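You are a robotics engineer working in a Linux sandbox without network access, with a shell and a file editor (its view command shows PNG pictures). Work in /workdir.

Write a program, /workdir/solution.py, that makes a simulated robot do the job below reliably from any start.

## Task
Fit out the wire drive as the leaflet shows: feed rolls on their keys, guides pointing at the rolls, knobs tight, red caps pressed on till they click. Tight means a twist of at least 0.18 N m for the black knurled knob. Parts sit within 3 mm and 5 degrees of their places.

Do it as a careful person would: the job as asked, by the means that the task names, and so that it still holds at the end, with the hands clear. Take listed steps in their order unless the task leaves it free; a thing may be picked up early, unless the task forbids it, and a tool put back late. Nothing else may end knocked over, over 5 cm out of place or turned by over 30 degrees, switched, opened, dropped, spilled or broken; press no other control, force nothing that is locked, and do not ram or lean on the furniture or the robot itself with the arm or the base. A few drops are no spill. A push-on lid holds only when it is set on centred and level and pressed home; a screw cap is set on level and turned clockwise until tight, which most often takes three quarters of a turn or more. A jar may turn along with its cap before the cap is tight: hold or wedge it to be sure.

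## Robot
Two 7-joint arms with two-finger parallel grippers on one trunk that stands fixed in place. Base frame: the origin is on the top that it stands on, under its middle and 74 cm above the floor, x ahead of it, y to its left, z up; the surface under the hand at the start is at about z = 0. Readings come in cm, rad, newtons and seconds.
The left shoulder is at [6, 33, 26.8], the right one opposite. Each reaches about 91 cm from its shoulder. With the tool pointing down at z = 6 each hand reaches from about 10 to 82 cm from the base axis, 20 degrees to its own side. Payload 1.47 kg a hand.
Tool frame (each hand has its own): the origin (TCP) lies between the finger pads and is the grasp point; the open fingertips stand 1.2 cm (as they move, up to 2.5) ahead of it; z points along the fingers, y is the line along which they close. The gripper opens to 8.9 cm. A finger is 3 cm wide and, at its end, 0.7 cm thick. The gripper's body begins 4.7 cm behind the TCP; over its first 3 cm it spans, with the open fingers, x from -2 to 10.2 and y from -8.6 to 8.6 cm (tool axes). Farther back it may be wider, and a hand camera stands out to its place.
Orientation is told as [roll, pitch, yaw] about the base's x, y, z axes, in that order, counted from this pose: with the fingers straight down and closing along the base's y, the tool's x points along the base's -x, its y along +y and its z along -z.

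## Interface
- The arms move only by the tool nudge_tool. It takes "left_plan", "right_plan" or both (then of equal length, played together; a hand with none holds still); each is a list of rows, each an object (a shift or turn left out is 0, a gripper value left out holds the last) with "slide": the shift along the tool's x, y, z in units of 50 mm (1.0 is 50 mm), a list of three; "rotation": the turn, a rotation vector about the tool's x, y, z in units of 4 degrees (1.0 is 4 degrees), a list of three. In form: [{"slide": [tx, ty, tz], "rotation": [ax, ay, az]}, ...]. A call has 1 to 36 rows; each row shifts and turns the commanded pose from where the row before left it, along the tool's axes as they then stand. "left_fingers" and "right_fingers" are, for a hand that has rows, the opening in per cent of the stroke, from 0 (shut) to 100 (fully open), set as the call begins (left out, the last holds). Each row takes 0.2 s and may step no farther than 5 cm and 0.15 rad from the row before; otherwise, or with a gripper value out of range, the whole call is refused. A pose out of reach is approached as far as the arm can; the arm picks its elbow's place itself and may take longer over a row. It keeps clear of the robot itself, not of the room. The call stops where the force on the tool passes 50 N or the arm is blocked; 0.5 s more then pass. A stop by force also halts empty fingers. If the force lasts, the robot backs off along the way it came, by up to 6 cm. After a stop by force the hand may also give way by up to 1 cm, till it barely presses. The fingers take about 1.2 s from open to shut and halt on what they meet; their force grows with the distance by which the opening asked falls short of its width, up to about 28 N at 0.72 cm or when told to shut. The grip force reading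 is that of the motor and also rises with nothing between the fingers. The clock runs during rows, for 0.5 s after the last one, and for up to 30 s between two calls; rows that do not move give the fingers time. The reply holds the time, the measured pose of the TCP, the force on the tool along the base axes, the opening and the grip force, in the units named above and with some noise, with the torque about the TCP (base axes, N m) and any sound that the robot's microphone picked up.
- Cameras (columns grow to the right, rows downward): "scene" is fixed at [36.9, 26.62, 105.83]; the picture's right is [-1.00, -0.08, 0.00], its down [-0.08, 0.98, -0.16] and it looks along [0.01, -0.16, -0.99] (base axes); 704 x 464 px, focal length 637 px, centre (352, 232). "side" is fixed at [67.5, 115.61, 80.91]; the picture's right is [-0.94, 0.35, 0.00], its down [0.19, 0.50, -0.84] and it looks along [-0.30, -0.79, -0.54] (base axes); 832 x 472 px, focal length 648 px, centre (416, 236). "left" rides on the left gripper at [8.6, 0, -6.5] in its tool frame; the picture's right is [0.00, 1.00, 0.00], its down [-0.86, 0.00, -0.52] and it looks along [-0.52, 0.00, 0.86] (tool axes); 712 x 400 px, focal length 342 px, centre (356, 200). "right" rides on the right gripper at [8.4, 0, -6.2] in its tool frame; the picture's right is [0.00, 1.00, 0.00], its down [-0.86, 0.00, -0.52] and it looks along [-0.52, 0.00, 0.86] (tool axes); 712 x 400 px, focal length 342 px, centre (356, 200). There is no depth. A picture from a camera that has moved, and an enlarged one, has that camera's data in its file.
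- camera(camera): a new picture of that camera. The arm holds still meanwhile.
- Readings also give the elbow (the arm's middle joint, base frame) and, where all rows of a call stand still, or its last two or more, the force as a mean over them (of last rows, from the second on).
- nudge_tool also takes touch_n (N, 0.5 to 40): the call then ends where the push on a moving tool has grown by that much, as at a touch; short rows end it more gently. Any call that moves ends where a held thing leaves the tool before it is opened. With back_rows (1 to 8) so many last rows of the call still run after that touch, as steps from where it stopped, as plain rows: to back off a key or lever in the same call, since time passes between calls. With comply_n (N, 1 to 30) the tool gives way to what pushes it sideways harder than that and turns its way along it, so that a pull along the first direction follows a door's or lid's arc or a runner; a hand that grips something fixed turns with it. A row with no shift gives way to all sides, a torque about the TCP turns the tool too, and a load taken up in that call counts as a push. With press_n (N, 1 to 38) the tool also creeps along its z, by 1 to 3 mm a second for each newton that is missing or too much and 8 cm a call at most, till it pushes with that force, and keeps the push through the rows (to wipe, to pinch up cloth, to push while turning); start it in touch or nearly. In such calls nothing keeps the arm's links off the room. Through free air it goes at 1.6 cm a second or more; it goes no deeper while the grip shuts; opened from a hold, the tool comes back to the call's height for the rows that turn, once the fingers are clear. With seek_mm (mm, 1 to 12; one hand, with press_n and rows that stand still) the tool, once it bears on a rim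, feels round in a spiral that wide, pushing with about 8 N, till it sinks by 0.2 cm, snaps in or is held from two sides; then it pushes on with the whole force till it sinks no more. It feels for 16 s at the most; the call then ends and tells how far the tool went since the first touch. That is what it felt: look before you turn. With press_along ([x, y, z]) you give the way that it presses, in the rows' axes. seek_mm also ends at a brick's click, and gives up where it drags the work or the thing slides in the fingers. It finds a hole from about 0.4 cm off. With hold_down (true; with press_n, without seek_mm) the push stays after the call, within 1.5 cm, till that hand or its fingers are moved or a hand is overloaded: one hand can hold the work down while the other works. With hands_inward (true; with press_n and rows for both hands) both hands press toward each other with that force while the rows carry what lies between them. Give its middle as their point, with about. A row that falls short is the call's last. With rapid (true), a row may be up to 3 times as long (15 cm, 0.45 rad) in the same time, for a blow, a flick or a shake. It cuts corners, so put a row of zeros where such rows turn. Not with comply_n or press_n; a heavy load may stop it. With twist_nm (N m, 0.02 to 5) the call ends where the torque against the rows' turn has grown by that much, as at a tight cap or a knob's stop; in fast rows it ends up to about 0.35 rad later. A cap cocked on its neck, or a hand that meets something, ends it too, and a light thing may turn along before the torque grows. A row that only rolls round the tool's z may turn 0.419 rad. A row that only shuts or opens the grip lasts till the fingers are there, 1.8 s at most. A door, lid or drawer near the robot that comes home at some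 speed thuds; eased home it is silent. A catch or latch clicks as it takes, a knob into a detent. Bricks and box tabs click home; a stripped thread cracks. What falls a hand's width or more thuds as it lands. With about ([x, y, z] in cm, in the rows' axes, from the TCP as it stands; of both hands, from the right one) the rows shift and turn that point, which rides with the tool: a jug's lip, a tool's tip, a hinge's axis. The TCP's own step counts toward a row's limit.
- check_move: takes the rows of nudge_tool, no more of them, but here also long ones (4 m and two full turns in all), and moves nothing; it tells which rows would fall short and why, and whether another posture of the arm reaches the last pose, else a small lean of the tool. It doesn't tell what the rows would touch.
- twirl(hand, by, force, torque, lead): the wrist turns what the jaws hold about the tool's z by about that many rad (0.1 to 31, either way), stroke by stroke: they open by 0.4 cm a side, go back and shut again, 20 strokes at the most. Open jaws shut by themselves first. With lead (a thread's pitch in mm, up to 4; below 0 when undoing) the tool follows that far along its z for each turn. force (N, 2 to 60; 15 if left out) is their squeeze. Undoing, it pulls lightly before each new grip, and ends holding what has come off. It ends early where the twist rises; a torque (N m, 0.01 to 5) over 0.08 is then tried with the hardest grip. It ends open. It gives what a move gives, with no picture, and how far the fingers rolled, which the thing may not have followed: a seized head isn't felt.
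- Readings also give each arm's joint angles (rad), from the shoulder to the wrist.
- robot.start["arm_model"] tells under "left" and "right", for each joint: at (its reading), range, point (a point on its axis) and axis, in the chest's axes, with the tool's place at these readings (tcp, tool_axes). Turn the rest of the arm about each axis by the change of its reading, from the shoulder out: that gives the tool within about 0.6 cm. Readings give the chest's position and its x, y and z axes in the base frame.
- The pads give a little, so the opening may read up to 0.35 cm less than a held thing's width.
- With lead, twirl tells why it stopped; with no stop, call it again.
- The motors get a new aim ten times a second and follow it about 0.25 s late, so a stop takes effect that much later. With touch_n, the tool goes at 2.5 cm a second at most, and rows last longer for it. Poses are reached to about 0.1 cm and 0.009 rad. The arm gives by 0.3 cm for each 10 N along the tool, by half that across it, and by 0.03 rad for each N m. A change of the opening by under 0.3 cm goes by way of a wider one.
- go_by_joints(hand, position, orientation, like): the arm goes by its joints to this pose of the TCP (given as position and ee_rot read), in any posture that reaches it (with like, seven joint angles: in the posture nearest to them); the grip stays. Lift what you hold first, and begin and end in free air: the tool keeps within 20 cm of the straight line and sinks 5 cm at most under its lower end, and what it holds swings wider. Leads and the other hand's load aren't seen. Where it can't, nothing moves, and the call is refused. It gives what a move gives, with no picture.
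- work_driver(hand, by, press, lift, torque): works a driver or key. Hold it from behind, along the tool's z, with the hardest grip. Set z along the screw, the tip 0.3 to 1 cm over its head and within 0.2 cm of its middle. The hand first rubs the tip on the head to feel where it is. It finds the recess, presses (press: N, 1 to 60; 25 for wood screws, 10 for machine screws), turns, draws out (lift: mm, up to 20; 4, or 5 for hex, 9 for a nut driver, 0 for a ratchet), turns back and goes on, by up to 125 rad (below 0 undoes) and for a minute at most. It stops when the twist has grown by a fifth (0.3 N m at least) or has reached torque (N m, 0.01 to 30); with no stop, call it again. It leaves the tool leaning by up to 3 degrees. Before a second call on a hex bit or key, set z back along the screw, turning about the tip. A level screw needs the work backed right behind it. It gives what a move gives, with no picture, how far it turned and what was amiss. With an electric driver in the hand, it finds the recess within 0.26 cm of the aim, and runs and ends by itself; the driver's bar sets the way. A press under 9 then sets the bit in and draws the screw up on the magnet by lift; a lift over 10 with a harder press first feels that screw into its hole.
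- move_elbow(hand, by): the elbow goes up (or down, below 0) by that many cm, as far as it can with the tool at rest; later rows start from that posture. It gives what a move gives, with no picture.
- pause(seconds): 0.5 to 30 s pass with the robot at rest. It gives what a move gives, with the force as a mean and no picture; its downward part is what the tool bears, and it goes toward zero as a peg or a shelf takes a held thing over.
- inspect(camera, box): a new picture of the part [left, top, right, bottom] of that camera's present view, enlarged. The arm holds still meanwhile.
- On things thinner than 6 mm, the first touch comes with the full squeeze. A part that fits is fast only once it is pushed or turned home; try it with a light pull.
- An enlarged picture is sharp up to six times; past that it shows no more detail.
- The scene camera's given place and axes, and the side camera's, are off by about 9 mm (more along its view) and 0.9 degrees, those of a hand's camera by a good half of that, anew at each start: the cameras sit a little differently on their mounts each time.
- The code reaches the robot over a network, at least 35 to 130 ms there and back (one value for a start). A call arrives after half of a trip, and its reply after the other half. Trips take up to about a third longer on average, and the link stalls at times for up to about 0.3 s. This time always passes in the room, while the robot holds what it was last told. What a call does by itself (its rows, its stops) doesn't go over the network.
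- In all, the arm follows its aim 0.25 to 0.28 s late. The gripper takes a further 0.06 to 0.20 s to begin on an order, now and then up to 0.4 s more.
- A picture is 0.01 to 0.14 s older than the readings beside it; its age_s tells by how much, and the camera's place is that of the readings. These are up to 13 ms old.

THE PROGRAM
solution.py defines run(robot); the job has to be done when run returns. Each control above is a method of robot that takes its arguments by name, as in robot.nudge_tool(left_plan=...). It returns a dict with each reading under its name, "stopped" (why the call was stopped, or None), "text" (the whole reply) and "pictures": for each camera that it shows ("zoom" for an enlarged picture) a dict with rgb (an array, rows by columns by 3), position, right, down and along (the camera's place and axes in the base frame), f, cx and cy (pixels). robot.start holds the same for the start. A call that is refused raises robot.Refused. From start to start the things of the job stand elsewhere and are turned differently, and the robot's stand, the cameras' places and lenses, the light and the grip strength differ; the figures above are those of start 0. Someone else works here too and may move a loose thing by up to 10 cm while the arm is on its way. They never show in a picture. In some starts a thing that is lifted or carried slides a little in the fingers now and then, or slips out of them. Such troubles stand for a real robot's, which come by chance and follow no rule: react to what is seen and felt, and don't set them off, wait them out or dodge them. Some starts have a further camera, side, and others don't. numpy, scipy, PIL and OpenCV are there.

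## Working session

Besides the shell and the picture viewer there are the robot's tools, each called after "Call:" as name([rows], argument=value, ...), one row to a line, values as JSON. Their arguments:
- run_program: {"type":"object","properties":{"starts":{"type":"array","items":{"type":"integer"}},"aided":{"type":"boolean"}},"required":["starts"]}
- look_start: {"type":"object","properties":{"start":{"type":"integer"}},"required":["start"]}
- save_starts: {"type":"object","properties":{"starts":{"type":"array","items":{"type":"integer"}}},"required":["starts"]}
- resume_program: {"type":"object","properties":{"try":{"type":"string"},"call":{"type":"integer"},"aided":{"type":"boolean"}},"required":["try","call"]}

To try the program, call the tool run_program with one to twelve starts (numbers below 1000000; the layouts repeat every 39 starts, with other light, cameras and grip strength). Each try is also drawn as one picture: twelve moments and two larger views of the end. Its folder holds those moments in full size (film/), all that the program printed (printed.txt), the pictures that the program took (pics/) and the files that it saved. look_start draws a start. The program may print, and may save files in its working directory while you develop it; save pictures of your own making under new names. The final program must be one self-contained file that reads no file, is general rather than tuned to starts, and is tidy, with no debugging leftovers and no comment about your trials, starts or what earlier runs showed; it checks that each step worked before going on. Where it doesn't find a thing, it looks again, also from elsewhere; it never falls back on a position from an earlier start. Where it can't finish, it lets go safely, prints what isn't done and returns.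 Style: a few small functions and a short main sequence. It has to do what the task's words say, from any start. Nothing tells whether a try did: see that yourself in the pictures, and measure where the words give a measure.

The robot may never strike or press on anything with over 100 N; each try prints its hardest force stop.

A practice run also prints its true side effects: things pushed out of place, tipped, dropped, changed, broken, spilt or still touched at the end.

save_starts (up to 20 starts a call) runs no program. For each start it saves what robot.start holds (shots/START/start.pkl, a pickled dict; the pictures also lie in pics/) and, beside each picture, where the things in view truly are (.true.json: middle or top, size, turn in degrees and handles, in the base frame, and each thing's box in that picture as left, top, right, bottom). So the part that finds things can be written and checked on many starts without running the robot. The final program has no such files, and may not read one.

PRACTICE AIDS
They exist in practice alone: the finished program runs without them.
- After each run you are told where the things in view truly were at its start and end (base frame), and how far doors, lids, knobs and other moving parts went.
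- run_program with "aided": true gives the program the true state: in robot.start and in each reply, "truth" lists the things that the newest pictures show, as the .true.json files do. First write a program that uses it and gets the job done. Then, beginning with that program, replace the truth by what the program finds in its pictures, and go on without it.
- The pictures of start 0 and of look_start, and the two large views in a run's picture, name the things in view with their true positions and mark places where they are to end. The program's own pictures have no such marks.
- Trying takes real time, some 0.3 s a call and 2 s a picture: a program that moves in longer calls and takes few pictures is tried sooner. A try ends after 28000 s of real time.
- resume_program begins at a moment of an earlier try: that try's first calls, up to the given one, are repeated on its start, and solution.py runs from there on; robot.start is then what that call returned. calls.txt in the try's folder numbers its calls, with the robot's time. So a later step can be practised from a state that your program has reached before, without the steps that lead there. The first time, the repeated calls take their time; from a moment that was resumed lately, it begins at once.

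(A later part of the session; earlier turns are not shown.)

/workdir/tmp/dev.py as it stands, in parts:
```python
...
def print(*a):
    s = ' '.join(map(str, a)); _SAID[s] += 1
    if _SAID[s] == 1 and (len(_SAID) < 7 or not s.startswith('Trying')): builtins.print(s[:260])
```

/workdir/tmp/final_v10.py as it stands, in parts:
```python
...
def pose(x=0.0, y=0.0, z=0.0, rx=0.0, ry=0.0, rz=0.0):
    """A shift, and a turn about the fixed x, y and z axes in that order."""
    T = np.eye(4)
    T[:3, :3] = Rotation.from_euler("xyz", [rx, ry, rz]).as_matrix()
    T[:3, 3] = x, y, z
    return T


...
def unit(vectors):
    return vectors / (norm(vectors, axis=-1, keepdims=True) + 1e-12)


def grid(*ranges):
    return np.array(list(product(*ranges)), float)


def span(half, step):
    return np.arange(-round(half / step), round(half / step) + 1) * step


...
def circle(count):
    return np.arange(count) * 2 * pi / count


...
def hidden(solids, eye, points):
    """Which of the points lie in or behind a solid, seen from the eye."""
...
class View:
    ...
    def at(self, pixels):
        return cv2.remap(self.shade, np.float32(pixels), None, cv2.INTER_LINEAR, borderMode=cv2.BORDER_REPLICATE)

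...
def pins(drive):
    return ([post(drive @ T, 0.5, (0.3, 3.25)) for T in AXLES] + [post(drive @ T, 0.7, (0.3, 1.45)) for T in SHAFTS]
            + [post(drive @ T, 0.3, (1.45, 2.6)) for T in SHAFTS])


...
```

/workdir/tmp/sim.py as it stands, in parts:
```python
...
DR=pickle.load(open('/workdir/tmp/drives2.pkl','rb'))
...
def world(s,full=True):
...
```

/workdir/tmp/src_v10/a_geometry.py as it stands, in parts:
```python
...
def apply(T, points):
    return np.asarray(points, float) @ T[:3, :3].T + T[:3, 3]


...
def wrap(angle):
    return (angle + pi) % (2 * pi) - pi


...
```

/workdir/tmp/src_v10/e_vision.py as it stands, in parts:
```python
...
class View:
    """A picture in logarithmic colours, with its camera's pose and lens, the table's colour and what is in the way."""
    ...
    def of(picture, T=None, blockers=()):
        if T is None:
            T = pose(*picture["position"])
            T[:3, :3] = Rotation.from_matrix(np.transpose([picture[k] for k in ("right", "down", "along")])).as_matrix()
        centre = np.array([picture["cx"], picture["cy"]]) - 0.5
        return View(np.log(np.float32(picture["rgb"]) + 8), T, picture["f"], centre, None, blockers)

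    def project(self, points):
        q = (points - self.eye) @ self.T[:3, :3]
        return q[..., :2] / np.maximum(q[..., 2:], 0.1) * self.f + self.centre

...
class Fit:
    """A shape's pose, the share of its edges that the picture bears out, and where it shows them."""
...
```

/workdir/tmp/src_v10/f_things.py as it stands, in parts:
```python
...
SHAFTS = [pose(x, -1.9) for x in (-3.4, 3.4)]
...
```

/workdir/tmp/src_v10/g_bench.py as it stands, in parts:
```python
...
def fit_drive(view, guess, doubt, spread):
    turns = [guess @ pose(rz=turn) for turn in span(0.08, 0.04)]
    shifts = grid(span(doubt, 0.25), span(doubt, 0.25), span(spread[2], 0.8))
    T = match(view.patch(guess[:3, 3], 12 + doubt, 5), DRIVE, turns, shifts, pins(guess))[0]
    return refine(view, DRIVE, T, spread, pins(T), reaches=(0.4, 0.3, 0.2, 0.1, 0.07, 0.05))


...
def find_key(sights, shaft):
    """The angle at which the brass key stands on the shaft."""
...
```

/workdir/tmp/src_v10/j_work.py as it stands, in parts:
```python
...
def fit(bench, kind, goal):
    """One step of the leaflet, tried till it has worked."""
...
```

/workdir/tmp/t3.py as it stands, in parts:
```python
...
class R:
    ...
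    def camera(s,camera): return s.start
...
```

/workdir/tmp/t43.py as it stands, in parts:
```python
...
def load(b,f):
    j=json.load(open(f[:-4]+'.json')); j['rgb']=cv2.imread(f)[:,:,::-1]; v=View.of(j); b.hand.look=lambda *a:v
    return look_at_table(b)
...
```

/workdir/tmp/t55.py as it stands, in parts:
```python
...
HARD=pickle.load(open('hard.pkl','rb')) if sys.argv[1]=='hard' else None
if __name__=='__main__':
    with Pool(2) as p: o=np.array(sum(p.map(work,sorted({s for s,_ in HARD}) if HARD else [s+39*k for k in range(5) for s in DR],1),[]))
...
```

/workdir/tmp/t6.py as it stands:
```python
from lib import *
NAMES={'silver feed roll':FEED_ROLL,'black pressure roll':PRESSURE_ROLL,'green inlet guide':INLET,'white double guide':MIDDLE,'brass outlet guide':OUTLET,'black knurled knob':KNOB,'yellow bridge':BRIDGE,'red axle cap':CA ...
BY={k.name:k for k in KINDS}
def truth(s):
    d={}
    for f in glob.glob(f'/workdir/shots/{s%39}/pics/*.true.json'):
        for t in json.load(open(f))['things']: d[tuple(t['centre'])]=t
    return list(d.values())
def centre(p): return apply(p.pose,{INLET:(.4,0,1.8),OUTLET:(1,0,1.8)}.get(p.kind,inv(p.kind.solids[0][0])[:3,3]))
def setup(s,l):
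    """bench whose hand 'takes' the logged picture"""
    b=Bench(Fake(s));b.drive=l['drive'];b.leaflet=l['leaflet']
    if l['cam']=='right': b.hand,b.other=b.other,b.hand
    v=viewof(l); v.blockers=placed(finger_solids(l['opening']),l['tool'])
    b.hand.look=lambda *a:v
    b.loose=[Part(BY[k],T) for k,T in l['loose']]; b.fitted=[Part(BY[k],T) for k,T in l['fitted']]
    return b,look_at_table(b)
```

View /workdir/runs/043_start1066/film.png

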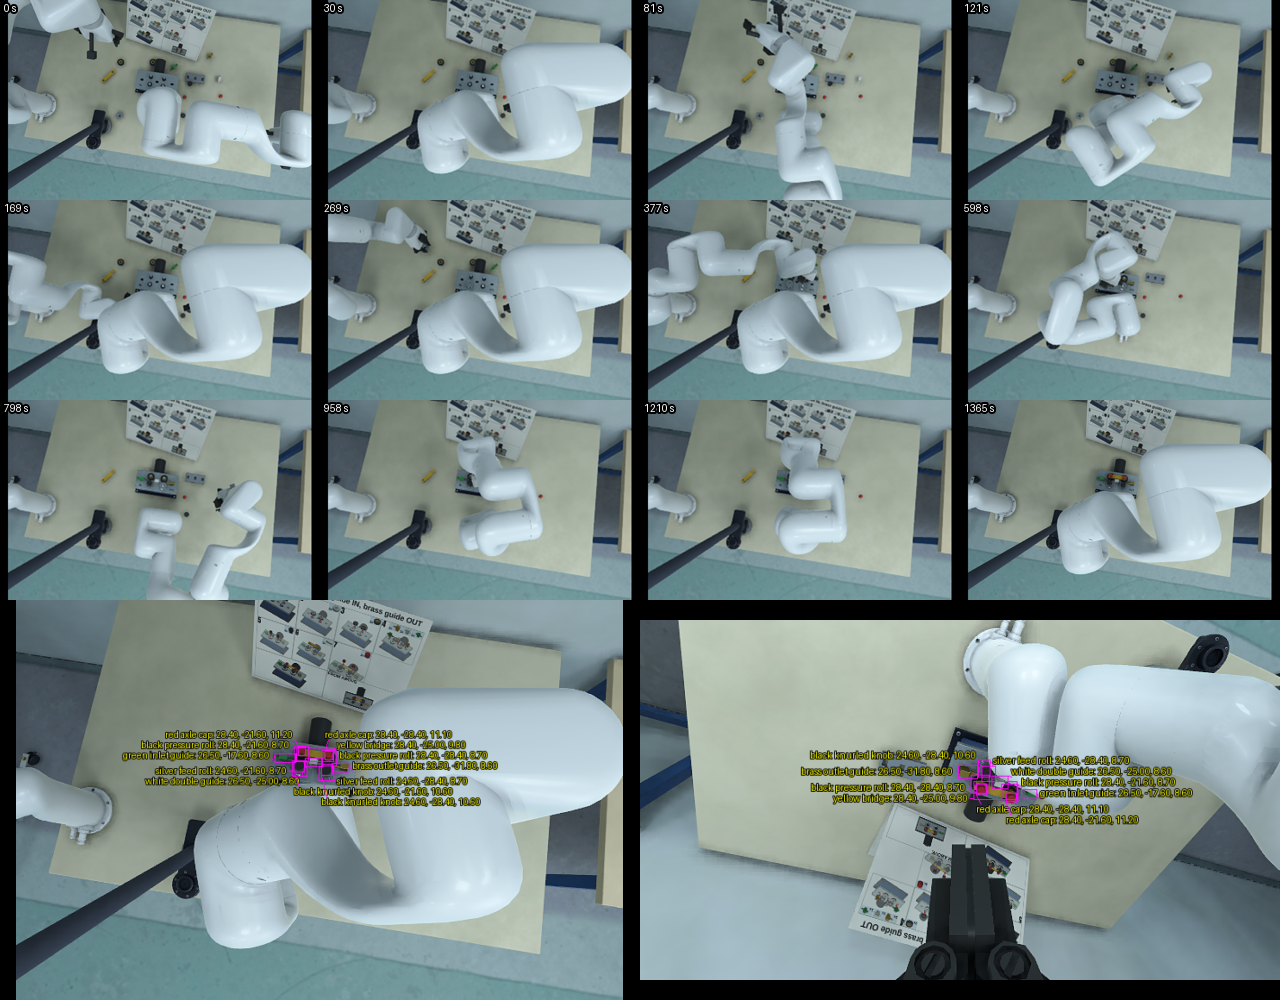

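```bash
cd /workdir/runs/043_start1066/pics; python3 -c "
from PIL import Image, ImageDraw
n=['045','049','058','064','068','071','140','152','159','170','181','193']
W=Image.new('RGB',(4*330,3*330))
for i,k in enumerate(n):
    im=Image.open(k+'_zoom.png').convert('RGB'); im.thumbnail((330,330)); ImageDraw.Draw(im).text((3,3),k,fill='yellow'); W.paste(im,(i%4*330,i//4*330))
W.save('/workdir/tmp/m1066.png')"; cd /workdir; cat src/h_find.py
```

```text
# ---------------------------------------------------------------- finding the parts

SURE, LIKELY = 0.63, 0.35  # the share of a part's edges that a picture has to bear out


def look_at_table(bench, point=None, half=3.0):
    """A picture of the working hand, with the colour of the open table in it."""
    hand = bench.hand
    view = hand.look(point, half)
    pixels = view.pixels()[::10, ::10]
    ground = view.onto(pixels, 0.05)
    free = ((np.abs(apply(inv(bench.drive), ground)[..., :2]) < (45, 28)).all(-1)
            & ~hidden(bench.screens() + view.blockers, view.eye, ground))
    if free.sum() > 100 or hand.table is None:
        colours = view.at(pixels)[free if free.sum() > 100 else free | True]
        hand.table = np.median(colours[:, 1]) + np.median(colours - colours[:, 1:2], 0)
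    view.table = hand.table
    return view


def patches(view, screens, near):
    """Tone and place of each patch on the table that may be a part."""
    ground = view.onto(view.pixels(), 1.0)
    free = ~view.blocked(screens, 0.4) & (norm(ground - near, axis=-1) < 60) & (norm(ground - view.eye, axis=-1) < 65)
    tones, cm = view.tones.copy(), view.scale(view.onto(view.centre, 0))
    blue = cv2.GaussianBlur(view.shade[..., 2] - view.shade[..., 0], (0, 0), 0.15 * cm)
    table = free * tones[TABLE] + 1e-3
    blue -= cv2.GaussianBlur(blue * table, (0, 0), 2 * cm) / cv2.GaussianBlur(table, (0, 0), 2 * cm)
    tones[GREY] = (blue > 0.06) * (tones[GREY] + tones[TABLE])
    for tone in range(TABLE):
        labels, _ = ndimage.label(ndimage.binary_opening((tones[tone] > 0.5) & free, iterations=1 + int(cm / 12)))
        for label, window in enumerate(ndimage.find_objects(labels), 1):
            points = ground[window][labels[window] == label]
            if 0.6 < len(points) / view.scale(points.mean(0)) ** 2 < 45:
                yield tone, points.mean(0)


def turned_about(view, part):
    """Whether the colours in the picture bear a guide out better when it is turned end for end."""
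    if part.kind not in (INLET, OUTLET):
        return False
    shape, small, covers = part.kind.shape, view.patch(part.middle, 4.5, 12), []
    weight = (small.tones[shape.tones[0]] - 0.5) * ~small.blocked([], part.middle[2])
    for T in (part.pose, part.pose @ pose(rz=pi)):
        mask = np.zeros(weight.shape, np.uint8)
        for quad in small.project(apply(T, shape.quads)):
            cv2.fillConvexPoly(mask, np.int32(quad.round()), 1)
        covers.append((weight * mask).sum())
    return covers[1] > covers[0]


def hollow(view, part):
    """Whether a cap that seems to stand upright shows its dark bore."""
    if part.kind is not CAP or not part.upright:
        return False
    middle, rim = np.median(view.at(view.project(apply(part.pose, lathe([(0.2, 1.5), (0.7, 1.5)]))))[..., 0], 1)
    return middle < rim - 0.4


def examine(view, kind, poses, doubt, screens, leaning=False):
    """The part of this kind that best fits the picture, within doubt of one of the poses."""
    middle, shape = Part(kind, poses[0]).middle, kind.shape
    around = middle + grid(span(4, 1), span(4, 1), [0.6])
    screens = [solid for solid in screens + view.blockers if hidden([solid], view.eye, around).any()]
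    view = View(view.shade, view.T, view.f, view.centre, view.table, screens)
    small = view.patch(middle, doubt + kind.size + 1.5, 9)
    T, score = match(small, shape, poses, grid(span(doubt, 0.15), span(doubt, 0.15), [0]), (), 0.35)
    if score < 0.3:
        return Part(kind, T, 0.0)
    tip, turn = 0.2 * leaning, 0.2 * (kind.spins == 2 or abs(T[2, 2]) < 0.9)
    spread, reaches = (0.5, 0.5, tip, tip, tip, turn), (0.3, 0.2, 0.1, 0.06)
    fit = refine(view, shape, T, spread, reaches=reaches)
    for reversed_in, other_way in ((turned_about, pose(rz=pi)), (hollow, CAP.rests[2])):
        if reversed_in(view, Part(kind, fit.pose)):
            fit = refine(view, shape, fit.pose @ other_way, spread, reaches=reaches)
    faces = shape.seen(fit.pose, view.eye, screens)[1]
    tone = small.pick(small.tones, shape.tones[faces], apply(fit.pose, shape.spots[faces])).sum() / (faces.sum() + 1)
    shown = fit.count / shape.seen(fit.pose, view.eye)[0].sum()
    contrast = match(small, shape, [fit.pose], np.zeros((1, 3)))[1] / (0.6 if DARK in shape.tones else 0.3)
    note("  examined", kind.name, fit.pose, score, fit.support, tone, shown, contrast)
    tone /= 0.35 if kind is MIDDLE or kind is FEED_ROLL and turn else 0.6  # their steep faces take the table's colour
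    return Part(kind, fit.pose, fit.support * min(1, tone) * min(1, shown / 0.65) * min(1, contrast), leaning)


def leans(part):
    """Poses in which the part is tipped up to any side, with its lowest point on the same level."""
    for way, tilt in product(circle(8), (0.2, 0.45, 0.7)):
        hinge = pose(*part.middle, rz=way)
        T = hinge @ pose(rx=tilt) @ inv(hinge) @ part.pose
        yield pose(z=part.foot - Part(part.kind, T).foot) @ T


def resting(view, kind, rest, point, level):
    """Poses in which a part that rests so on the level would show at the point."""
    middle = Part(kind, rest).middle
    x, y, _ = view.onto(view.project(point), level + middle[2])
    yaws = circle(1 if kind.spins > 2 and abs(rest[2, 2]) > 0.9 else int(15 * kind.size))
    return [pose(x, y, level, rz=yaw) @ pose(*-middle[:2]) @ rest for yaw in yaws]


def in_socket(bench, view, kinds, point):
    """How each of the guides among the kinds fits the picture in a socket at the point, if there is one."""
    return [examine(view, kind, [socket @ pose(z=-1, rz=turn) for turn in (0, pi)], 0.6, bench.screens())
            for kind, socket in product(kinds, bench.drive @ np.array(SOCKETS + SLOTS))
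            if kind in GUIDES and norm(socket[:2, 3] - point[:2]) < 2]


def best_of(parts):
    return max(parts, key=lambda part: part.quality)


def identify(bench, view, kinds, point, level=0.0):
    """The part of one of these kinds that best fits the picture at the point: upright, lying or leaning."""
    screens, found = bench.screens(), [(part.quality, part) for part in in_socket(bench, view, kinds, point)]
    props = screens + [solid for part in bench.loose if norm(part.middle - point) > 0.1 for solid in part.solids()]
    if (np.abs(apply(inv(bench.drive @ RACK), point)[:2]) < (5, 2)).all():
        level = RACK_TOP

    def consider(part, handicap):
        balls = part.kind.balls(part.pose)
        afloat = part.leaning and (gap(props, ORIGIN, balls) > 0.4 or abs(part.foot - level) > 0.4)
        found.append((part.quality - handicap - (afloat or gap(screens, ORIGIN, balls) < -0.25), part))

    for lying in (False, True):
        for kind in kinds if all(score < 0.85 for score, _ in found) else ():
            for rest in kind.rests[1:] if lying else kind.rests[:1]:
                consider(examine(view, kind, resting(view, kind, rest, point, level), 1.5, screens), 0.07 * lying)
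    for _, part in found[:] if all(score < 0.8 for score, _ in found) else ():
        if part.quality > LIKELY and distance(props, part.middle) < part.kind.size + 0.5:
            part = examine(view, part.kind, list(leans(part)), 0.75, screens, True)
            sight = (part.middle - view.eye) / (part.middle - view.eye)[2]
            grounded = pose(*sight * (level - part.foot)) @ part.pose
            consider(examine(view, part.kind, [grounded], 0.15, screens, True), 0.12)
    quality, part = max(found, key=lambda one: one[0])
    return Part(part.kind, part.pose, quality, part.leaning)


def in_sight(view, screens, points):
    """Whether a part at each of the points would lie wholly in the picture, with its middle in the clear."""
    around = points[..., None, :] + grid((-2.5, 2.5), (-2.5, 2.5), [1])
    return view.shows(around).all(-1) & ~hidden(screens + view.blockers, view.eye, points)


def notice(bench):
    """Add the missing parts that the hand sees from where it is, after a closer look at each."""
    view, screens = look_at_table(bench), bench.screens()
    guesses = [([kind for kind in KINDS if (kind.shape.tones == tone).mean() > 0.1], point)
               for tone, point in patches(view, screens, bench.drive[:3, 3])]
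    for kinds, point in guesses + [(GUIDES, apply(bench.drive @ slot, (0, 0, 0.8))) for slot in SLOTS]:
        known = [solid for part in bench.loose for solid in part.solids()]
        if set(kinds) & set(bench.missing()) and distance(known, point) > 0.3 and in_sight(view, screens, point):
            close = look_at_table(bench, point, 1.5 + max(kind.size for kind in kinds))
            part = (best_of(in_socket(bench, close, kinds, point)) if kinds is GUIDES
                    else identify(bench, close, kinds, point))
            if part.quality > LIKELY and part.kind in bench.missing() and distance(known, part.middle) > 0.3:
                note("found", part.kind.name, part.pose, part.quality)
                (bench.loose if part.quality > SURE else bench.doubtful).append(part)


def search(bench, near=None, views=12):
    """Look over the table, each time where most is still unseen and first near the given point, till all is found."""
    hand, screens = bench.hand, bench.screens()
    points = apply(bench.drive, grid(span(46, 2), span(32, 2) - 4, [0.8 - PLATE]))
    points = points[distance(screens, points) > 0.8]
    unseen = np.exp(-(norm(points - bench.drive[:3, 3], axis=1) / 30) ** 2)
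    if near is not None:
        unseen += 10 * np.exp(-(norm(points[:, :2] - near[:2], axis=1) / 12) ** 2)
    neighbours = np.exp(-(norm(points[:, None] - points, axis=2) / 8) ** 2)

    def seen_from(tool):
        view, blockers = hand.camera.field(tool @ hand.mount), screens + placed(finger_solids(hand.opening), tool)
        return in_sight(view, blockers, points) & (norm(points - view.eye, axis=1) < 45)

    for _ in range(views):
        if not bench.missing():
            return
        best = (neighbours @ unseen).argmax()
        goals = hand.viewpoints(points[best], 30, circle(8) + bench.chance.random(), (0.55, 0.25, -0.1))
        gains = np.array([unseen[seen_from(goal)].sum() for goal in goals])
        if bench.visit(goals, -5 * gains / (gains.max() + 1e-9)):
            notice(bench)
            unseen[seen_from(hand.tool)] *= 0.2
        unseen *= 1 - 0.5 * neighbours[best]


def mistaken(bench, view, part):
    """Whether the part is just a fitted one of its kind, or a grey face that looks like a feed roll on edge."""
    return (any(other.kind is part.kind and hidden(part.solids(), view.eye, other.middle) for other in bench.fitted)
            or part.kind is FEED_ROLL and abs(part.pose[2, 2]) < 0.5)


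def search_top(bench, top):
    """Look from three sides for a missing part that has fallen on the rack or on the drive, whose top is given."""
    hand, screens = bench.hand, bench.screens()
    points = apply(top, grid(span(9, 2.25), span(4.4, 2.2), (0.6, 2.1)))
    points = points[(distance(screens, points) > 0.4) & (distance(screens, points - (0, 0, 0.7)) < 0)]
    for yaw in yaw_of(top) + pi / 2 + circle(3):
        if bench.missing() and bench.visit(hand.viewpoints(top[:3, 3], 24, yaw + span(0.9, 0.3), (0.4, 0.55))):
            view = look_at_table(bench, top[:3, 3], 9)
            found = [identify(bench, view, bench.missing(), point, point[2] - 0.6)
                     for point in points[in_sight(view, screens, points)]]
            found = [part for part in found if part.quality > SURE and not mistaken(bench, view, part)]
            if found:
                note("found on top", best_of(found).kind.name, best_of(found).pose, best_of(found).quality)
                bench.loose.append(best_of(found))


def find_keyway(view, T):
    """A feed roll's pose with x toward its keyway, a quarter turn from the stamp; with no stamp it lies face down."""
    over = pose(z=1.2, rx=pi)
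    T = T if T[2, 2] > 0 else T @ over
    angles, letters = circle(360), grid(span(0.66, 0.03), span(0.2, 0.04) - 1.24, [1.19])
    stamp = view.at(view.project(np.array([apply(T @ pose(rz=angle), letters) for angle in angles])))
    stamp = stamp.mean(2).reshape(360, -1, 11)
    score = (ndimage.grey_closing(stamp, (1, 7, 5)) - stamp - 0.08).clip(0, 0.12).mean((1, 2))
    note("keyway", score.max())
    if score.max() < 0.016:
        return T @ over
    return T @ pose(rz=angles[ndimage.gaussian_filter1d(score, 2, mode="wrap").argmax()])
```

View /workdir/tmp/m1066.png

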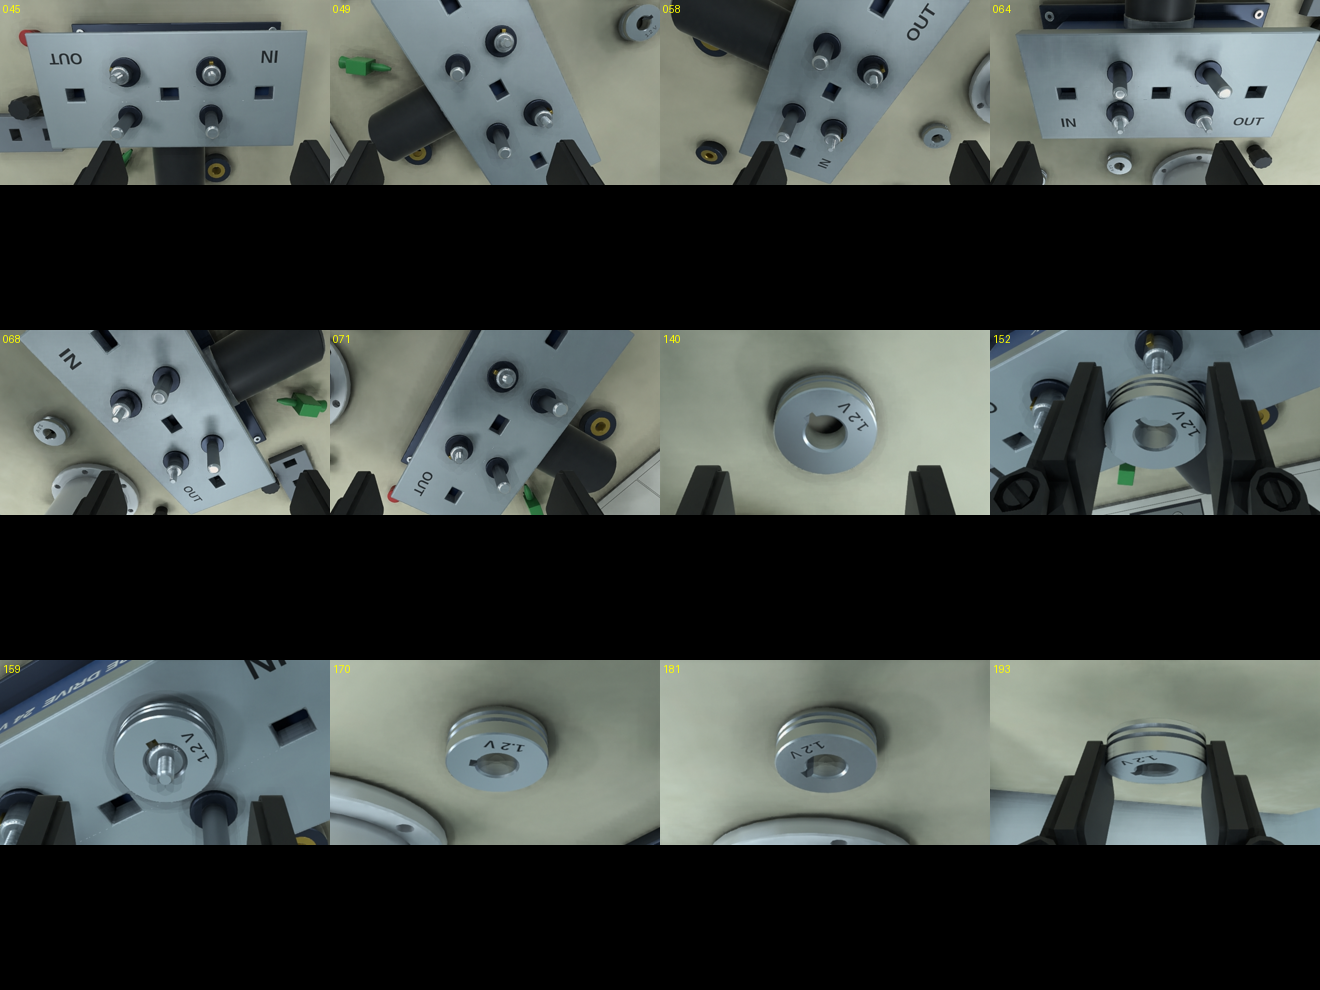

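```bash
cd /workdir/runs/043_start1066/pics; python3 -c "
from PIL import Image, ImageDraw
n=['205','216','223','312','367','469']
W=Image.new('RGB',(3*440,2*400))
for i,k in enumerate(n):
    im=Image.open(k+'_zoom.png').convert('RGB'); w,h=im.size; print(w,h); im=im.crop((w//2-220,0,w//2+220,400)); ImageDraw.Draw(im).text((3,3),k,fill='yellow'); W.paste(im,(i%3*440,i//3*400))
W.save('/workdir/tmp/m1066b.png')"; cd /workdir; grep -n "def find_key" -A32 src/g_bench.py; cat runs/043_start1066/pics/223_zoom.json
```

```text
712 400
712 400
712 400
712 400
712 400
712 400
236:def find_key(sights, shaft):
237-    """The angle at which the brass key stands on the shaft."""
238-    angles = circle(360)
239-    key = np.r_[grid([0.9], span(0.1, 0.05), (0.5, 0.7, 0.9)), grid((0.78, 0.85), span(0.1, 0.05), [1.1])]
240-    points = np.array([apply(shaft @ pose(rz=angle), key) for angle in angles])
241-    score, weight = 0.0, 0.1
242-    for view, fit in sights:
243-        r, _, b = view.at(view.project(apply(fit.pose, points))).mean(1).T
244-        x, y, _ = apply(inv(fit.pose @ shaft), view.eye)
245-        facing = np.cos(angles - np.arctan2(y, x)).clip(0) ** 2
246-        score, weight = score + facing * (r - b - np.median(r - b)), weight + facing
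247-    score = ndimage.gaussian_filter1d(score / weight, 4, mode="wrap")
248-    if score.max() < 0.2:
249-        raise Failed("a shaft's key was not found")
250-    return angles[score.argmax()]
251-
252-
{"position": [34.33, -27.47, 21.13], "right": [0.1025, -0.9947, 0.0001], "down": [-0.6966, -0.0716, 0.7139], "along": [-0.7101, -0.0732, -0.7003], "f": 929.0, "cx": 394.0, "cy": 340.0, "age_s": 0.098}
```

View /workdir/tmp/m1066b.png

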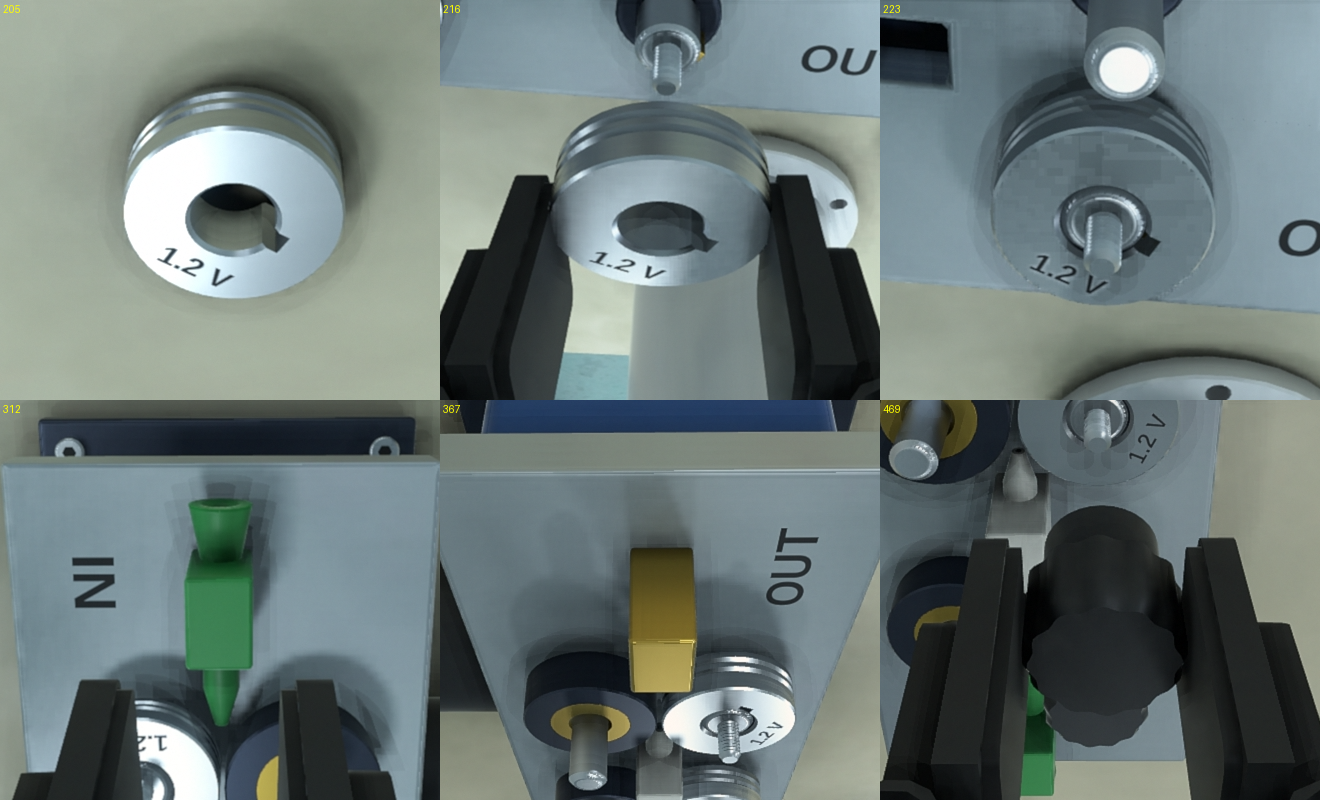

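```bash
cd /workdir; cat > solution.py <<'E'
def run(robot):
    seen=set()
    for cam in ('scene','left','right','side'):
        try: r=robot.camera(camera=cam)
        except robot.Refused: continue
        for t in r.get('truth') or []:
            if 'feed' in t['name'] or 'knob' in t['name']:
                s=str([t['name'],t['centre'],t['yaw'],t['tilt']])
                if s not in seen: seen.add(s); print(s)
E
grep -n "inspect" runs/043_start1066/calls.txt | awk '{printf "%s:%s ", $1,$2}' | cut -d' ' -f36-; ls runs/043_start1066/pics | grep zoom.png | awk '{printf "%d:%s ", NR, substr($1,1,3)}' | cut -d' ' -f36-
```

```text
105:105:144.0 106:106:146.7 116:116:162.4 126:126:179.8 132:132:191.7 142:142:206.9 152:152:225.8 162:162:242.9 173:173:261.8 183:183:277.7 189:189:289.8 196:196:297.8 206:206:311.6 211:211:317.2 222:222:336.7 228:228:349.1 234:234:356.1 243:243:370.2 249:249:383.5 255:255:389.0 265:265:404.3 272:272:417.8 282:282:445.8 292:292:460.8 299:299:473.9 307:307:493.9 317:317:509.1 323:323:521.1 329:329:541.7 341:341:560.8 367:367:770.1 378:378:785.7 379:379:786.6 384:384:800.2 393:393:815.5 403:403:831.1 415:415:849.1 460:460:1225.1 469:469:1241.5 475:475:1253.6 481:481:1259.7 490:490:1274.2 511:511:1315.1 523:523:1334.3 
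36:127 37:128 38:140 39:152 40:159 41:170 42:181 43:193 44:205 45:216 46:223 47:230 48:241 49:247 50:259 51:265 52:272 53:281 54:288 55:294 56:305 57:312 58:323 59:334 60:341 61:350 62:360 63:367 64:374 65:387 66:417 67:428 68:429 69:435 70:444 71:454 72:469 73:521 74:530 75:536 76:542 77:551 78:573 79:586 
```

Call:
resume_program(try="043_start1066", call=200, aided=true)

```text
start 1066: the program ran to its end; ended at 306 s after 4 calls; force stops 0; side effects: none; picture: runs/044_start1066/film.png
truly, at the start (base frame, cm): silver feed roll middle [9.9, -21.5, 0.6], turned -163.0 degrees; black pressure roll middle [38.9, -20.6, 0.6], turned -80.0 degrees; silver feed roll middle [6.8, -8.0, 0.6], turned 7.0 degrees; black pressure roll middle [36.1, -2.9, 0.6], turned -91.0 degrees; yellow bridge middle [27.2, 2.3, 0.5], turned -36.0 degrees; green inlet guide middle [37.3, -32.5, 1.8], turned 141.0 degrees; white double guide middle [34.7, -57.8, 1.8], turned -7.0 degrees; brass outlet guide middle [46.6, -51.1, 1.8], turned 148.0 degrees; black knurled knob middle [29.8, -42.6, 1.3], turned -44.0 degrees; red axle cap middle [22.2, -40.7, 0.8], turned 142.0 degrees; black knurled knob middle [12.1, -41.2, 1.3], turned -100.0 degrees; red axle cap middle [25.9, -59.9, 0.8], turned -132.0 degrees; leaflet middle [56.5, -25.4, 13.3], turned -100.0 degrees
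truly, at the end (base frame, cm): silver feed roll middle [24.6, -28.4, 8.7], turned -114.0 degrees; black pressure roll middle [38.9, -20.6, 0.6], turned -80.0 degrees; silver feed roll middle [24.6, -21.6, 8.7], turned -180.0 degrees; black pressure roll middle [34.0, -10.9, 0.6], turned -94.0 degrees; yellow bridge middle [27.2, 2.3, 0.5], turned -36.0 degrees; green inlet guide middle [37.3, -32.5, 1.8], turned 141.0 degrees; white double guide middle [34.7, -57.8, 1.8], turned -7.0 degrees; brass outlet guide middle [46.6, -51.1, 1.8], turned 148.0 degrees; black knurled knob middle [29.8, -42.6, 1.3], turned -44.0 degrees; red axle cap middle [22.2, -40.7, 0.8], turned 142.0 degrees; black knurled knob middle [12.1, -41.2, 1.3], turned -100.0 degrees; red axle cap middle [25.9, -59.9, 0.8], turned -132.0 degrees; leaflet middle [56.5, -25.4, 13.3], turned -100.0 degrees
['silver feed roll', [24.6, -28.4, 8.7], -114.0, 0]
['silver feed roll', [24.6, -21.6, 8.7], -180.0, 0]
['black knurled knob', [29.8, -42.6, 1.3], -44.0, 0]
['black knurled knob', [12.1, -41.2, 1.3], -100.0, 0]
```

```bash
cd /workdir; cp tmp/final_v10.py solution.py; sed -n '/^def calibrate/,/^def find_key/p' src/g_bench.py | head -60; sed -n '/^class View/,/^def match/p' src/e_vision.py | grep -v '^\s*$' | head -95; sed -n '/^class Camera/,/^class Hand/p' src/*.py | head -40
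```

```text
def calibrate(bench):
    """Look at the drive from all sides, and solve for the camera's place on the hand and the drive's pose."""
    hand, sights, leeway = bench.hand, [], span(0.45, 0.15)
    for n, yaw in enumerate(yaw_of(bench.drive) + pi / 2 + np.r_[circle(6), circle(6) + 0.5]):
        if n >= 6 and len(sights) >= 5:
            break
        seen = [fit.pose[:3, 3] for _, fit in sights]
        bench.drive[:2, 3] = np.mean(seen or [bench.drive[:3, 3]], 0)[:2]
        aim = bench.drive[:3, 3] + apply(pose(rz=yaw), (0, 3 * (-1) ** len(sights), 0))
        if bench.visit(hand.viewpoints(aim, 17.5, yaw + leeway, (0, 0.25)),
                       np.add.outer(3 * np.abs(leeway), (0, 0.5)).ravel()):
            view = hand.look(bench.drive[:3, 3], 7.5)
            fit = fit_drive(view, bench.drive, 3 if sights else 6, (1, 1, 2.4, 0.05, 0.05, 0.1))
            if fit.support > 0.6:
                sights.append((view, fit))
    if len(sights) < 4:
        raise Failed(f"the {hand.name} camera has not seen enough of the drive")

    def drive(x):
        return bench.drive @ pose(x[6], x[7], rz=x[8])

    def errors(x):
        return np.hstack([fit.errors(view, view.T @ inv(view.T @ pose(*x[:6])) @ drive(x)) for view, fit in sights])

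    x = settle(errors, np.array([1, 1, 2, 0.03, 0.03, 0.03, 3, 3, 0.1]), 0.04, 12)
    note("calibration", x, np.median(np.abs(errors(x))), [round(fit.support, 2) for _, fit in sights])
    if np.median(np.abs(errors(x))) > 0.05:
        raise Failed(f"the {hand.name} camera's pictures of the drive disagree")
    hand.mount, bench.drive = hand.mount @ pose(*x[:6]), drive(x)
    return sights


def find_key(sights, shaft):
class View:
    """A picture in logarithmic colours, with its camera's pose and lens, the table's colour and what is in the way."""
    def __init__(self, shade, T, f, centre, table=None, blockers=()):
        self.shade, self.T, self.f, self.centre, self.table, self.blockers = shade, T, f, centre, table, list(blockers)
        self.eye, self.size = T[:3, 3], np.array(shade.shape[1::-1])
    @staticmethod
    def of(picture, T=None, blockers=()):
        if T is None:
            T = pose(*picture["position"])
            T[:3, :3] = Rotation.from_matrix(np.transpose([picture[k] for k in ("right", "down", "along")])).as_matrix()
        centre = np.array([picture["cx"], picture["cy"]]) - 0.5
        return View(np.log(np.float32(picture["rgb"]) + 8), T, picture["f"], centre, None, blockers)
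    def project(self, points):
        q = (points - self.eye) @ self.T[:3, :3]
        return q[..., :2] / np.maximum(q[..., 2:], 0.1) * self.f + self.centre
    def onto(self, pixels, z):
        """Where the rays through the pixels meet the level z."""
        rays = (pixels - self.centre) / self.f @ self.T[:3, :2].T + self.T[:3, 2]
        return self.eye + rays * (z - self.eye[2]) / np.minimum(rays[..., 2:], -1e-3)
    def scale(self, point):
        """Pixels for each cm at the point."""
        return self.f / max((point - self.eye) @ self.T[:3, 2], 1)
    def shows(self, points):
        pixels = self.project(points)
        return ((pixels > 3) & (pixels < self.size - 4)).all(-1)
    def pixels(self):
        return np.stack(np.meshgrid(*map(np.arange, self.size)), -1)
    def blocked(self, solids, z):
        """For each pixel, whether a solid hides the level z."""
        coarse = hidden(solids + self.blockers, self.eye, self.onto(self.pixels()[1::4, 1::4], z))
        return cv2.resize(np.float32(coarse), self.size.tolist()) > 0.1
    def at(self, pixels):
        return cv2.remap(self.shade, np.float32(pixels), None, cv2.INTER_LINEAR, borderMode=cv2.BORDER_REPLICATE)
    def pick(self, layers, which, points):
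        """For each point, the value of its layer where the picture shows the point."""
        u, v = np.moveaxis(np.clip(self.project(points) + 0.5, 0, self.size - 1).astype(int), -1, 0)
        return layers[which, v, u]
    def patch(self, point, half, scale):
        """The part of the picture round the point, at so many pixels for each cm."""
        zoom, size = scale / self.scale(point), int(2 * half * scale)
        shift = size / 2 - zoom * self.project(point)
        shade = cv2.GaussianBlur(self.shade, (0, 0), 0.4 / zoom) if zoom < 0.8 else self.shade
        shade = cv2.warpAffine(shade, np.c_[zoom * np.eye(2), shift], (size, size), borderMode=cv2.BORDER_REPLICATE)
        return View(shade, self.T, self.f * zoom, self.centre * zoom + shift, self.table, self.blockers)
    @cached_property
    def tones(self):
        """How far each pixel is red, green, yellow, dark, grey or like the table."""
        r, g, b = np.moveaxis(cv2.GaussianBlur(self.shade, (0, 0), 1) - np.float32(self.table), -1, 0)
        red, green, yellow, dark, blue = np.clip([(r - g - 0.3 - 0.4 * np.maximum(g - b, 0)) / 0.2,
                                                  (g - r - 0.28) / 0.2, (g - b - 0.15) / 0.2,
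                                                  (-np.maximum(r, g) - 0.5) / 0.3, (b - r - 0.04) / 0.07], 0, 1)
        plain = 1 - np.maximum.reduce([red, green, yellow])
        return np.array([red, green, yellow * np.clip((r - g + 0.1) / 0.1, 0, 1) * (1 - red), dark * plain,
                         blue * plain * (1 - dark), (1 - blue) * plain * (1 - dark)])
    @cached_property
    def edges(self):
        """How near each pixel is to an edge, for eight directions."""
        smooth = cv2.GaussianBlur(self.shade, (0, 0), 0.7)
        du, dv = cv2.Sobel(smooth, -1, 1, 0) / 8, cv2.Sobel(smooth, -1, 0, 1) / 8
        total, layers = norm(np.hypot(du, dv), axis=-1) + 1e-6, []
        for angle in circle(8) / 2:
            across = norm(du * np.float32(np.cos(angle)) + dv * np.float32(np.sin(angle)), axis=-1)
            layers.append(cv2.GaussianBlur(across / (across + 0.04) * (across / total) ** 4, (0, 0), 0.8))
        return np.array(layers)
def outline(view, shape, T, edges):
    """The chosen edge points of the shape at T, and the directions across these edges in the picture."""
    points = apply(T, shape.points[edges])
    along = unit(view.project(points + 0.01 * shape.tangents[edges] @ T[:3, :3].T) - view.project(points))
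    return points, along[:, ::-1] * [1, -1]
def match(view, shape, poses, shifts, blockers=(), tone_weight=0.0):
class Camera:
    """A camera whose pose is given with each look, since the one in its pictures is a little off."""

    def __init__(self, robot, name):
        self.robot, self.name, self.first = robot, name, View.of(robot.start["pictures"][name])

    def field(self, T):
        """What the camera takes in from the pose T."""
        return View(self.first.shade, T, self.first.f, self.first.centre)

    def look(self, T, point=None, half=3.0, blockers=()):
        """A new picture from the pose T, enlarged round the point if one is given."""
        if point is None:
            return View.of(self.robot.camera(camera=self.name)["pictures"][self.name], T, blockers)
        view = self.field(T)
        size = view.size * np.clip(2 * half * view.scale(point) / view.size[1], 1 / 6, 1)
        corner = np.clip(view.project(point) - size / 2, 0, view.size - size)
        picture = self.robot.inspect(camera=self.name, box=[int(edge) for edge in (*corner, *(corner + size))])
        return View.of(picture["pictures"]["zoom"], T, blockers)


class Hand(Arm):
```

```bash
cd /workdir/tmp; export OMP_NUM_THREADS=1; head -c 1500 sim.py; echo; cat > t60.py <<'E'
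from sim import *
import glob, json, os, pickle
from PIL import Image
out={}
for d in sorted(glob.glob('/workdir/runs/0[34]*_start1[01]??')):
    if d.split('/')[-1][:3] in('044',): continue
    s=int(d.split('start')[1]); drive=world(s%39).drive if s%39 in DR else None
    if drive is None: continue
    sights=[]
    for f in sorted(glob.glob(d+'/pics/*.json')):
        n=os.path.basename(f)
        if n.startswith('000') or 'true' in n: continue
        if 'left' in n or 'right' in n: 
            if sights: break
            continue
        p=json.load(open(f))
        if 'zoom' not in n or p['position'][2]>40: continue
        p['rgb']=np.array(Image.open(f[:-4]+'png').convert('RGB'))
        v=View.of(p); fit=fit_drive(v,drive,1,(1,1,2.4,0.05,0.05,0.1))
        if fit.support>0.6: sights.append((f,fit.pose,fit.support))
    out[os.path.basename(d)]=sights
pickle.dump(out,open('sights.pkl','wb')); print(len(out),[len(v) for v in out.values()])
E
time timeout 560 python3 t60.py
```

```text
from t6 import *
DR=pickle.load(open('/workdir/tmp/drives2.pkl','rb'))
def setq(h,q,opening=None):
    T=h.forward(q); r=dict(h.reply); n=h.name
    r[n+'_joint angles']=q; r[n+'_position']=T[:3,3]; r[n+'_ee_rot']=Rotation.from_matrix((T@DOWN)[:3,:3]).as_euler('xyz')
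    if opening is not None: r[n+'_width']=opening
    h.reply=r
SW=[]
Arm.swing=lambda s,q:(setq(s,q),SW.append(s.tool),True)[2]
Arm.nudge=lambda s,*a,**k:None
def part_of(t,side=1):
    k=NAMES[t['name']]; rest=k.rests[0] if t['tilt']<10 else k.rests[side]
    c={INLET:(.4,0,1.8),OUTLET:(1,0,1.8)}.get(k,inv(k.solids[0][0])[:3,3])
    T=pose(rz=np.radians(t['yaw']))@rest
    return Part(k,pose(*(np.array(t['centre'])-apply(T,c)))@T)
def world(s,full=True):
    b=Bench(Fake(s)); b.drive=DR[s][0]
    b.hand,b.other=sorted((b.hand,b.other),key=lambda h:apart(h.foot,b.drive))
    b.change_hands(); b.change_hands(); SW.clear()
    if full:
        T=[t for t in truth(s) if t['name']=='leaflet']
        b.leaflet=pose(*T[0]['centre'][:2],rz=np.radians(T[0]['yaw']))@pose(y=-9.65) if T else b.drive@pose(0,19,-PLATE)
        b.loose=[part_of(t,DR[s][2].get(t['name'],1)) for t in truth(s) if t['name']!='leaflet']
    return b

72 [11, 12, 12, 12, 12, 12, 12, 18, 12, 12, 12, 12, 12, 12, 12, 12, 12, 12, 12, 12, 12, 12, 12, 12, 12, 12, 11, 12, 12, 12, 12, 12, 12, 12, 12, 11, 12, 11, 12, 12, 12, 12, 12, 12, 12, 12, 12, 18, 12, 12, 12, 12, 12, 12, 12, 12, 12, 12, 12, 12, 12, 12, 12, 12, 12, 12, 12, 11, 12, 12, 12, 12]
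real	3m27.378s
user	3m12.522s
sys	0m11.845s
```

```bash
cd /workdir/tmp; export OMP_NUM_THREADS=1; cat > t61.py <<'E'
from sim import *
import json, pickle, os
from PIL import Image
def load():
    if os.path.exists('keyviews.pkl'): return pickle.load(open('keyviews.pkl','rb'))
    out={}
    for run,ss in pickle.load(open('sights.pkl','rb')).items():
        L=[]
        for f,T,sup in ss[-12:]:
            p=json.load(open(f)); rgb=np.array(Image.open(f[:-4]+'png').convert('RGB')); p['rgb']=rgb; v=View.of(p); row=[]
            for sh in SHAFTS:
                c=np.int32(v.project(apply(T@sh,(0,0,0.8)))); M=np.array([[1,0,64-c[0]],[0,1,64-c[1]]],float)
                row.append((cv2.warpAffine(rgb,M,(128,128),borderMode=cv2.BORDER_REPLICATE),v.T,v.f,v.centre+M[:,2],T))
            L.append(row)
        out[run]=L
    pickle.dump(out,open('keyviews.pkl','wb')); return out
def sights_of(L,i):
    return [(View(np.log(np.float32(r[i][0])+8),*r[i][1:4]),Fit(r[i][4],1)) for r in L]
TRUE=np.radians([-90,-30])
def report(name,E):
    E=np.array(E); print(name,'mean',E.mean(0).round(2),'sd',E.std(0).round(2),'max',np.abs(E).max(0).round(1))
if __name__=='__main__':
    D=load()
    for name,sl in (('last6',slice(-6,None)),('first6',slice(0,6)),('all',slice(None))):
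        E=[[np.degrees(wrap(find_key(sights_of(L[sl],i),SHAFTS[i])-TRUE[i])) for i in (0,1)] for L in D.values()]
        report(name,E); print([(k,np.round(e)) for k,e in zip(D,E) if np.abs(e).max()>2.5 or '1066' in k])
    L=D['043_start1066']
    Image.fromarray(np.vstack([np.hstack([cv2.resize(r[i][0],(220,220),interpolation=cv2.INTER_CUBIC) for r in L[a:a+6]]) for i in (1,0) for a in (0,6)])).save('k1066.png')
E
time python3 t61.py
```

```text
last6 mean [-0.61  0.93] sd [0.49 1.02] max [1. 6.]
[('034_start1000', array([-1.,  4.])), ('041_start1039', array([-1.,  4.])), ('043_start1066', array([-1.,  6.]))]
first6 mean [-0.5   0.56] sd [0.55 0.96] max [2. 2.]
[('043_start1066', array([ 0., -1.]))]
all mean [-0.51  0.57] sd [0.5  0.66] max [1. 2.]
[('043_start1066', array([-1.,  0.]))]Traceback (most recent call last):
  File "/workdir/tmp/t61.py", line 28, in <module>
    Image.fromarray(np.vstack([np.hstack([cv2.resize(r[i][0],(220,220),interpolation=cv2.INTER_CUBIC) for r in L[a:a+6]]) for i in (1,0) for a in (0,6)])).save('k1066.png')
                    ~~~~~~~~~^^^^^^^^^^^^^^^^^^^^^^^^^^^^^^^^^^^^^^^^^^^^^^^^^^^^^^^^^^^^^^^^^^^^^^^^^^^^^^^^^^^^^^^^^^^^^^^^^^^^^^^^^^^^^^^^^^^^^^^^^^^^
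    return _nx.concatenate(arrs, 0, dtype=dtype, casting=casting)
           ~~~~~~~~~~~~~~~^^^^^^^^^^^^^^^^^^^^^^^^^^^^^^^^^^^^^^^
ValueError: all the input array dimensions except for the concatenation axis must match exactly, but along dimension 1, the array at index 0 has size 1320 and the array at index 1 has size 1100

real	0m15.109s
user	0m13.920s
sys	0m1.021s
```

View /workdir/tmp/k1066.png

```text
The path /workdir/tmp/k1066.png does not exist. Please provide a valid path.
```

```bash
cd /workdir/tmp; export OMP_NUM_THREADS=1; cat > t62.py <<'E'
from t61 import *
D=load()
rows=[]
for run in ('043_start1066','034_start1000'):
    L=D[run]; L=L+L[:12-len(L)]
    rows+=[np.hstack([cv2.resize(r[1][0][16:112,16:112],(192,192),interpolation=cv2.INTER_CUBIC) for r in L[a:a+6]]) for a in (0,6)]
Image.fromarray(np.vstack(rows)).save('k1066.png')
E
python3 t62.py
```

```text
(no output)
```

View /workdir/tmp/k1066.png

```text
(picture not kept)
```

```bash
cd /workdir/tmp; cmp ../solution.py final_v10.py && echo same; export OMP_NUM_THREADS=1; cat > t63.py <<'E'
from t61 import *
D=load()
def key2(sights, shaft, smooth=4, key=None):
    angles = circle(360)
    if key is None: key = np.r_[grid([0.9], span(0.1, 0.05), (0.5, 0.7, 0.9)), grid((0.78, 0.85), span(0.1, 0.05), [1.1])]
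    points = np.array([apply(shaft @ pose(rz=angle), key) for angle in angles])
    score, weight = 0.0, 0.1
    for view, fit in sights:
        r, _, b = view.at(view.project(apply(fit.pose, points))).mean(1).T
        shown = (~hidden(pins(fit.pose), view.eye, apply(fit.pose, points))).mean(1) ** 2
        score, weight = score + shown * (r - b - np.median(r - b)), weight + shown
    score = ndimage.gaussian_filter1d(score / weight, smooth, mode="wrap")
    return angles[score.argmax()], score.max()
def key3(sights, shaft, smooth=4, off=0.3):
    angles = circle(360)
    key = np.r_[grid([0.9], span(0.1, 0.05), (0.5, 0.7, 0.9)), grid((0.78, 0.85), span(0.1, 0.05), [1.1])]
    points = np.array([apply(shaft @ pose(rz=angle), key) for angle in angles])
    score, weight = 0.0, 0.1
    for view, fit in sights:
        r, _, b = view.at(view.project(apply(fit.pose, points))).mean(1).T
        x, y, _ = unit(apply(inv(fit.pose @ shaft), view.eye))
        facing = np.clip(1 + (x * np.cos(angles) + y * np.sin(angles)) / off, 0, 1)
        score, weight = score + facing * (r - b - np.median(r - b)), weight + facing
    score = ndimage.gaussian_filter1d(score / weight, smooth, mode="wrap")
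    return angles[score.argmax()], score.max()
for nm,f in (('vis',key2),('face.3',key3),('face.2',lambda a,b:key3(a,b,4,0.2)),('face.3 s6',lambda a,b:key3(a,b,6))):
    for name,sl in (('last6',slice(-6,None)),('all',slice(None))):
        R=np.array([[f(sights_of(L[sl],i),SHAFTS[i]) for i in (0,1)] for L in D.values()])
        report(nm+' '+name+f' minscore {R[...,1].min():.2f}',np.degrees(wrap(R[...,0]-TRUE)))
E
time python3 t63.py
```

```text
same
vis last6 minscore 0.65 mean [-0.85  1.31] sd [0.43 0.88] max [2. 3.]
vis all minscore 0.66 mean [-0.85  1.21] sd [0.43 0.8 ] max [2. 3.]
face.3 last6 minscore 0.65 mean [-1.03  1.39] sd [0.41 0.86] max [2. 3.]
face.3 all minscore 0.71 mean [-0.99  1.29] sd [0.35 0.79] max [2. 3.]
face.2 last6 minscore 0.66 mean [-1.    1.22] sd [0.37 0.9 ] max [2. 3.]
face.2 all minscore 0.72 mean [-0.92  1.15] sd [0.32 0.81] max [2. 3.]
face.3 s6 last6 minscore 0.63 mean [-0.76  1.21] sd [0.49 0.85] max [2. 3.]
face.3 s6 all minscore 0.67 mean [-0.83  1.11] sd [0.41 0.81] max [2. 3.]
real	0m36.186s
user	0m33.468s
sys	0m1.366s
```

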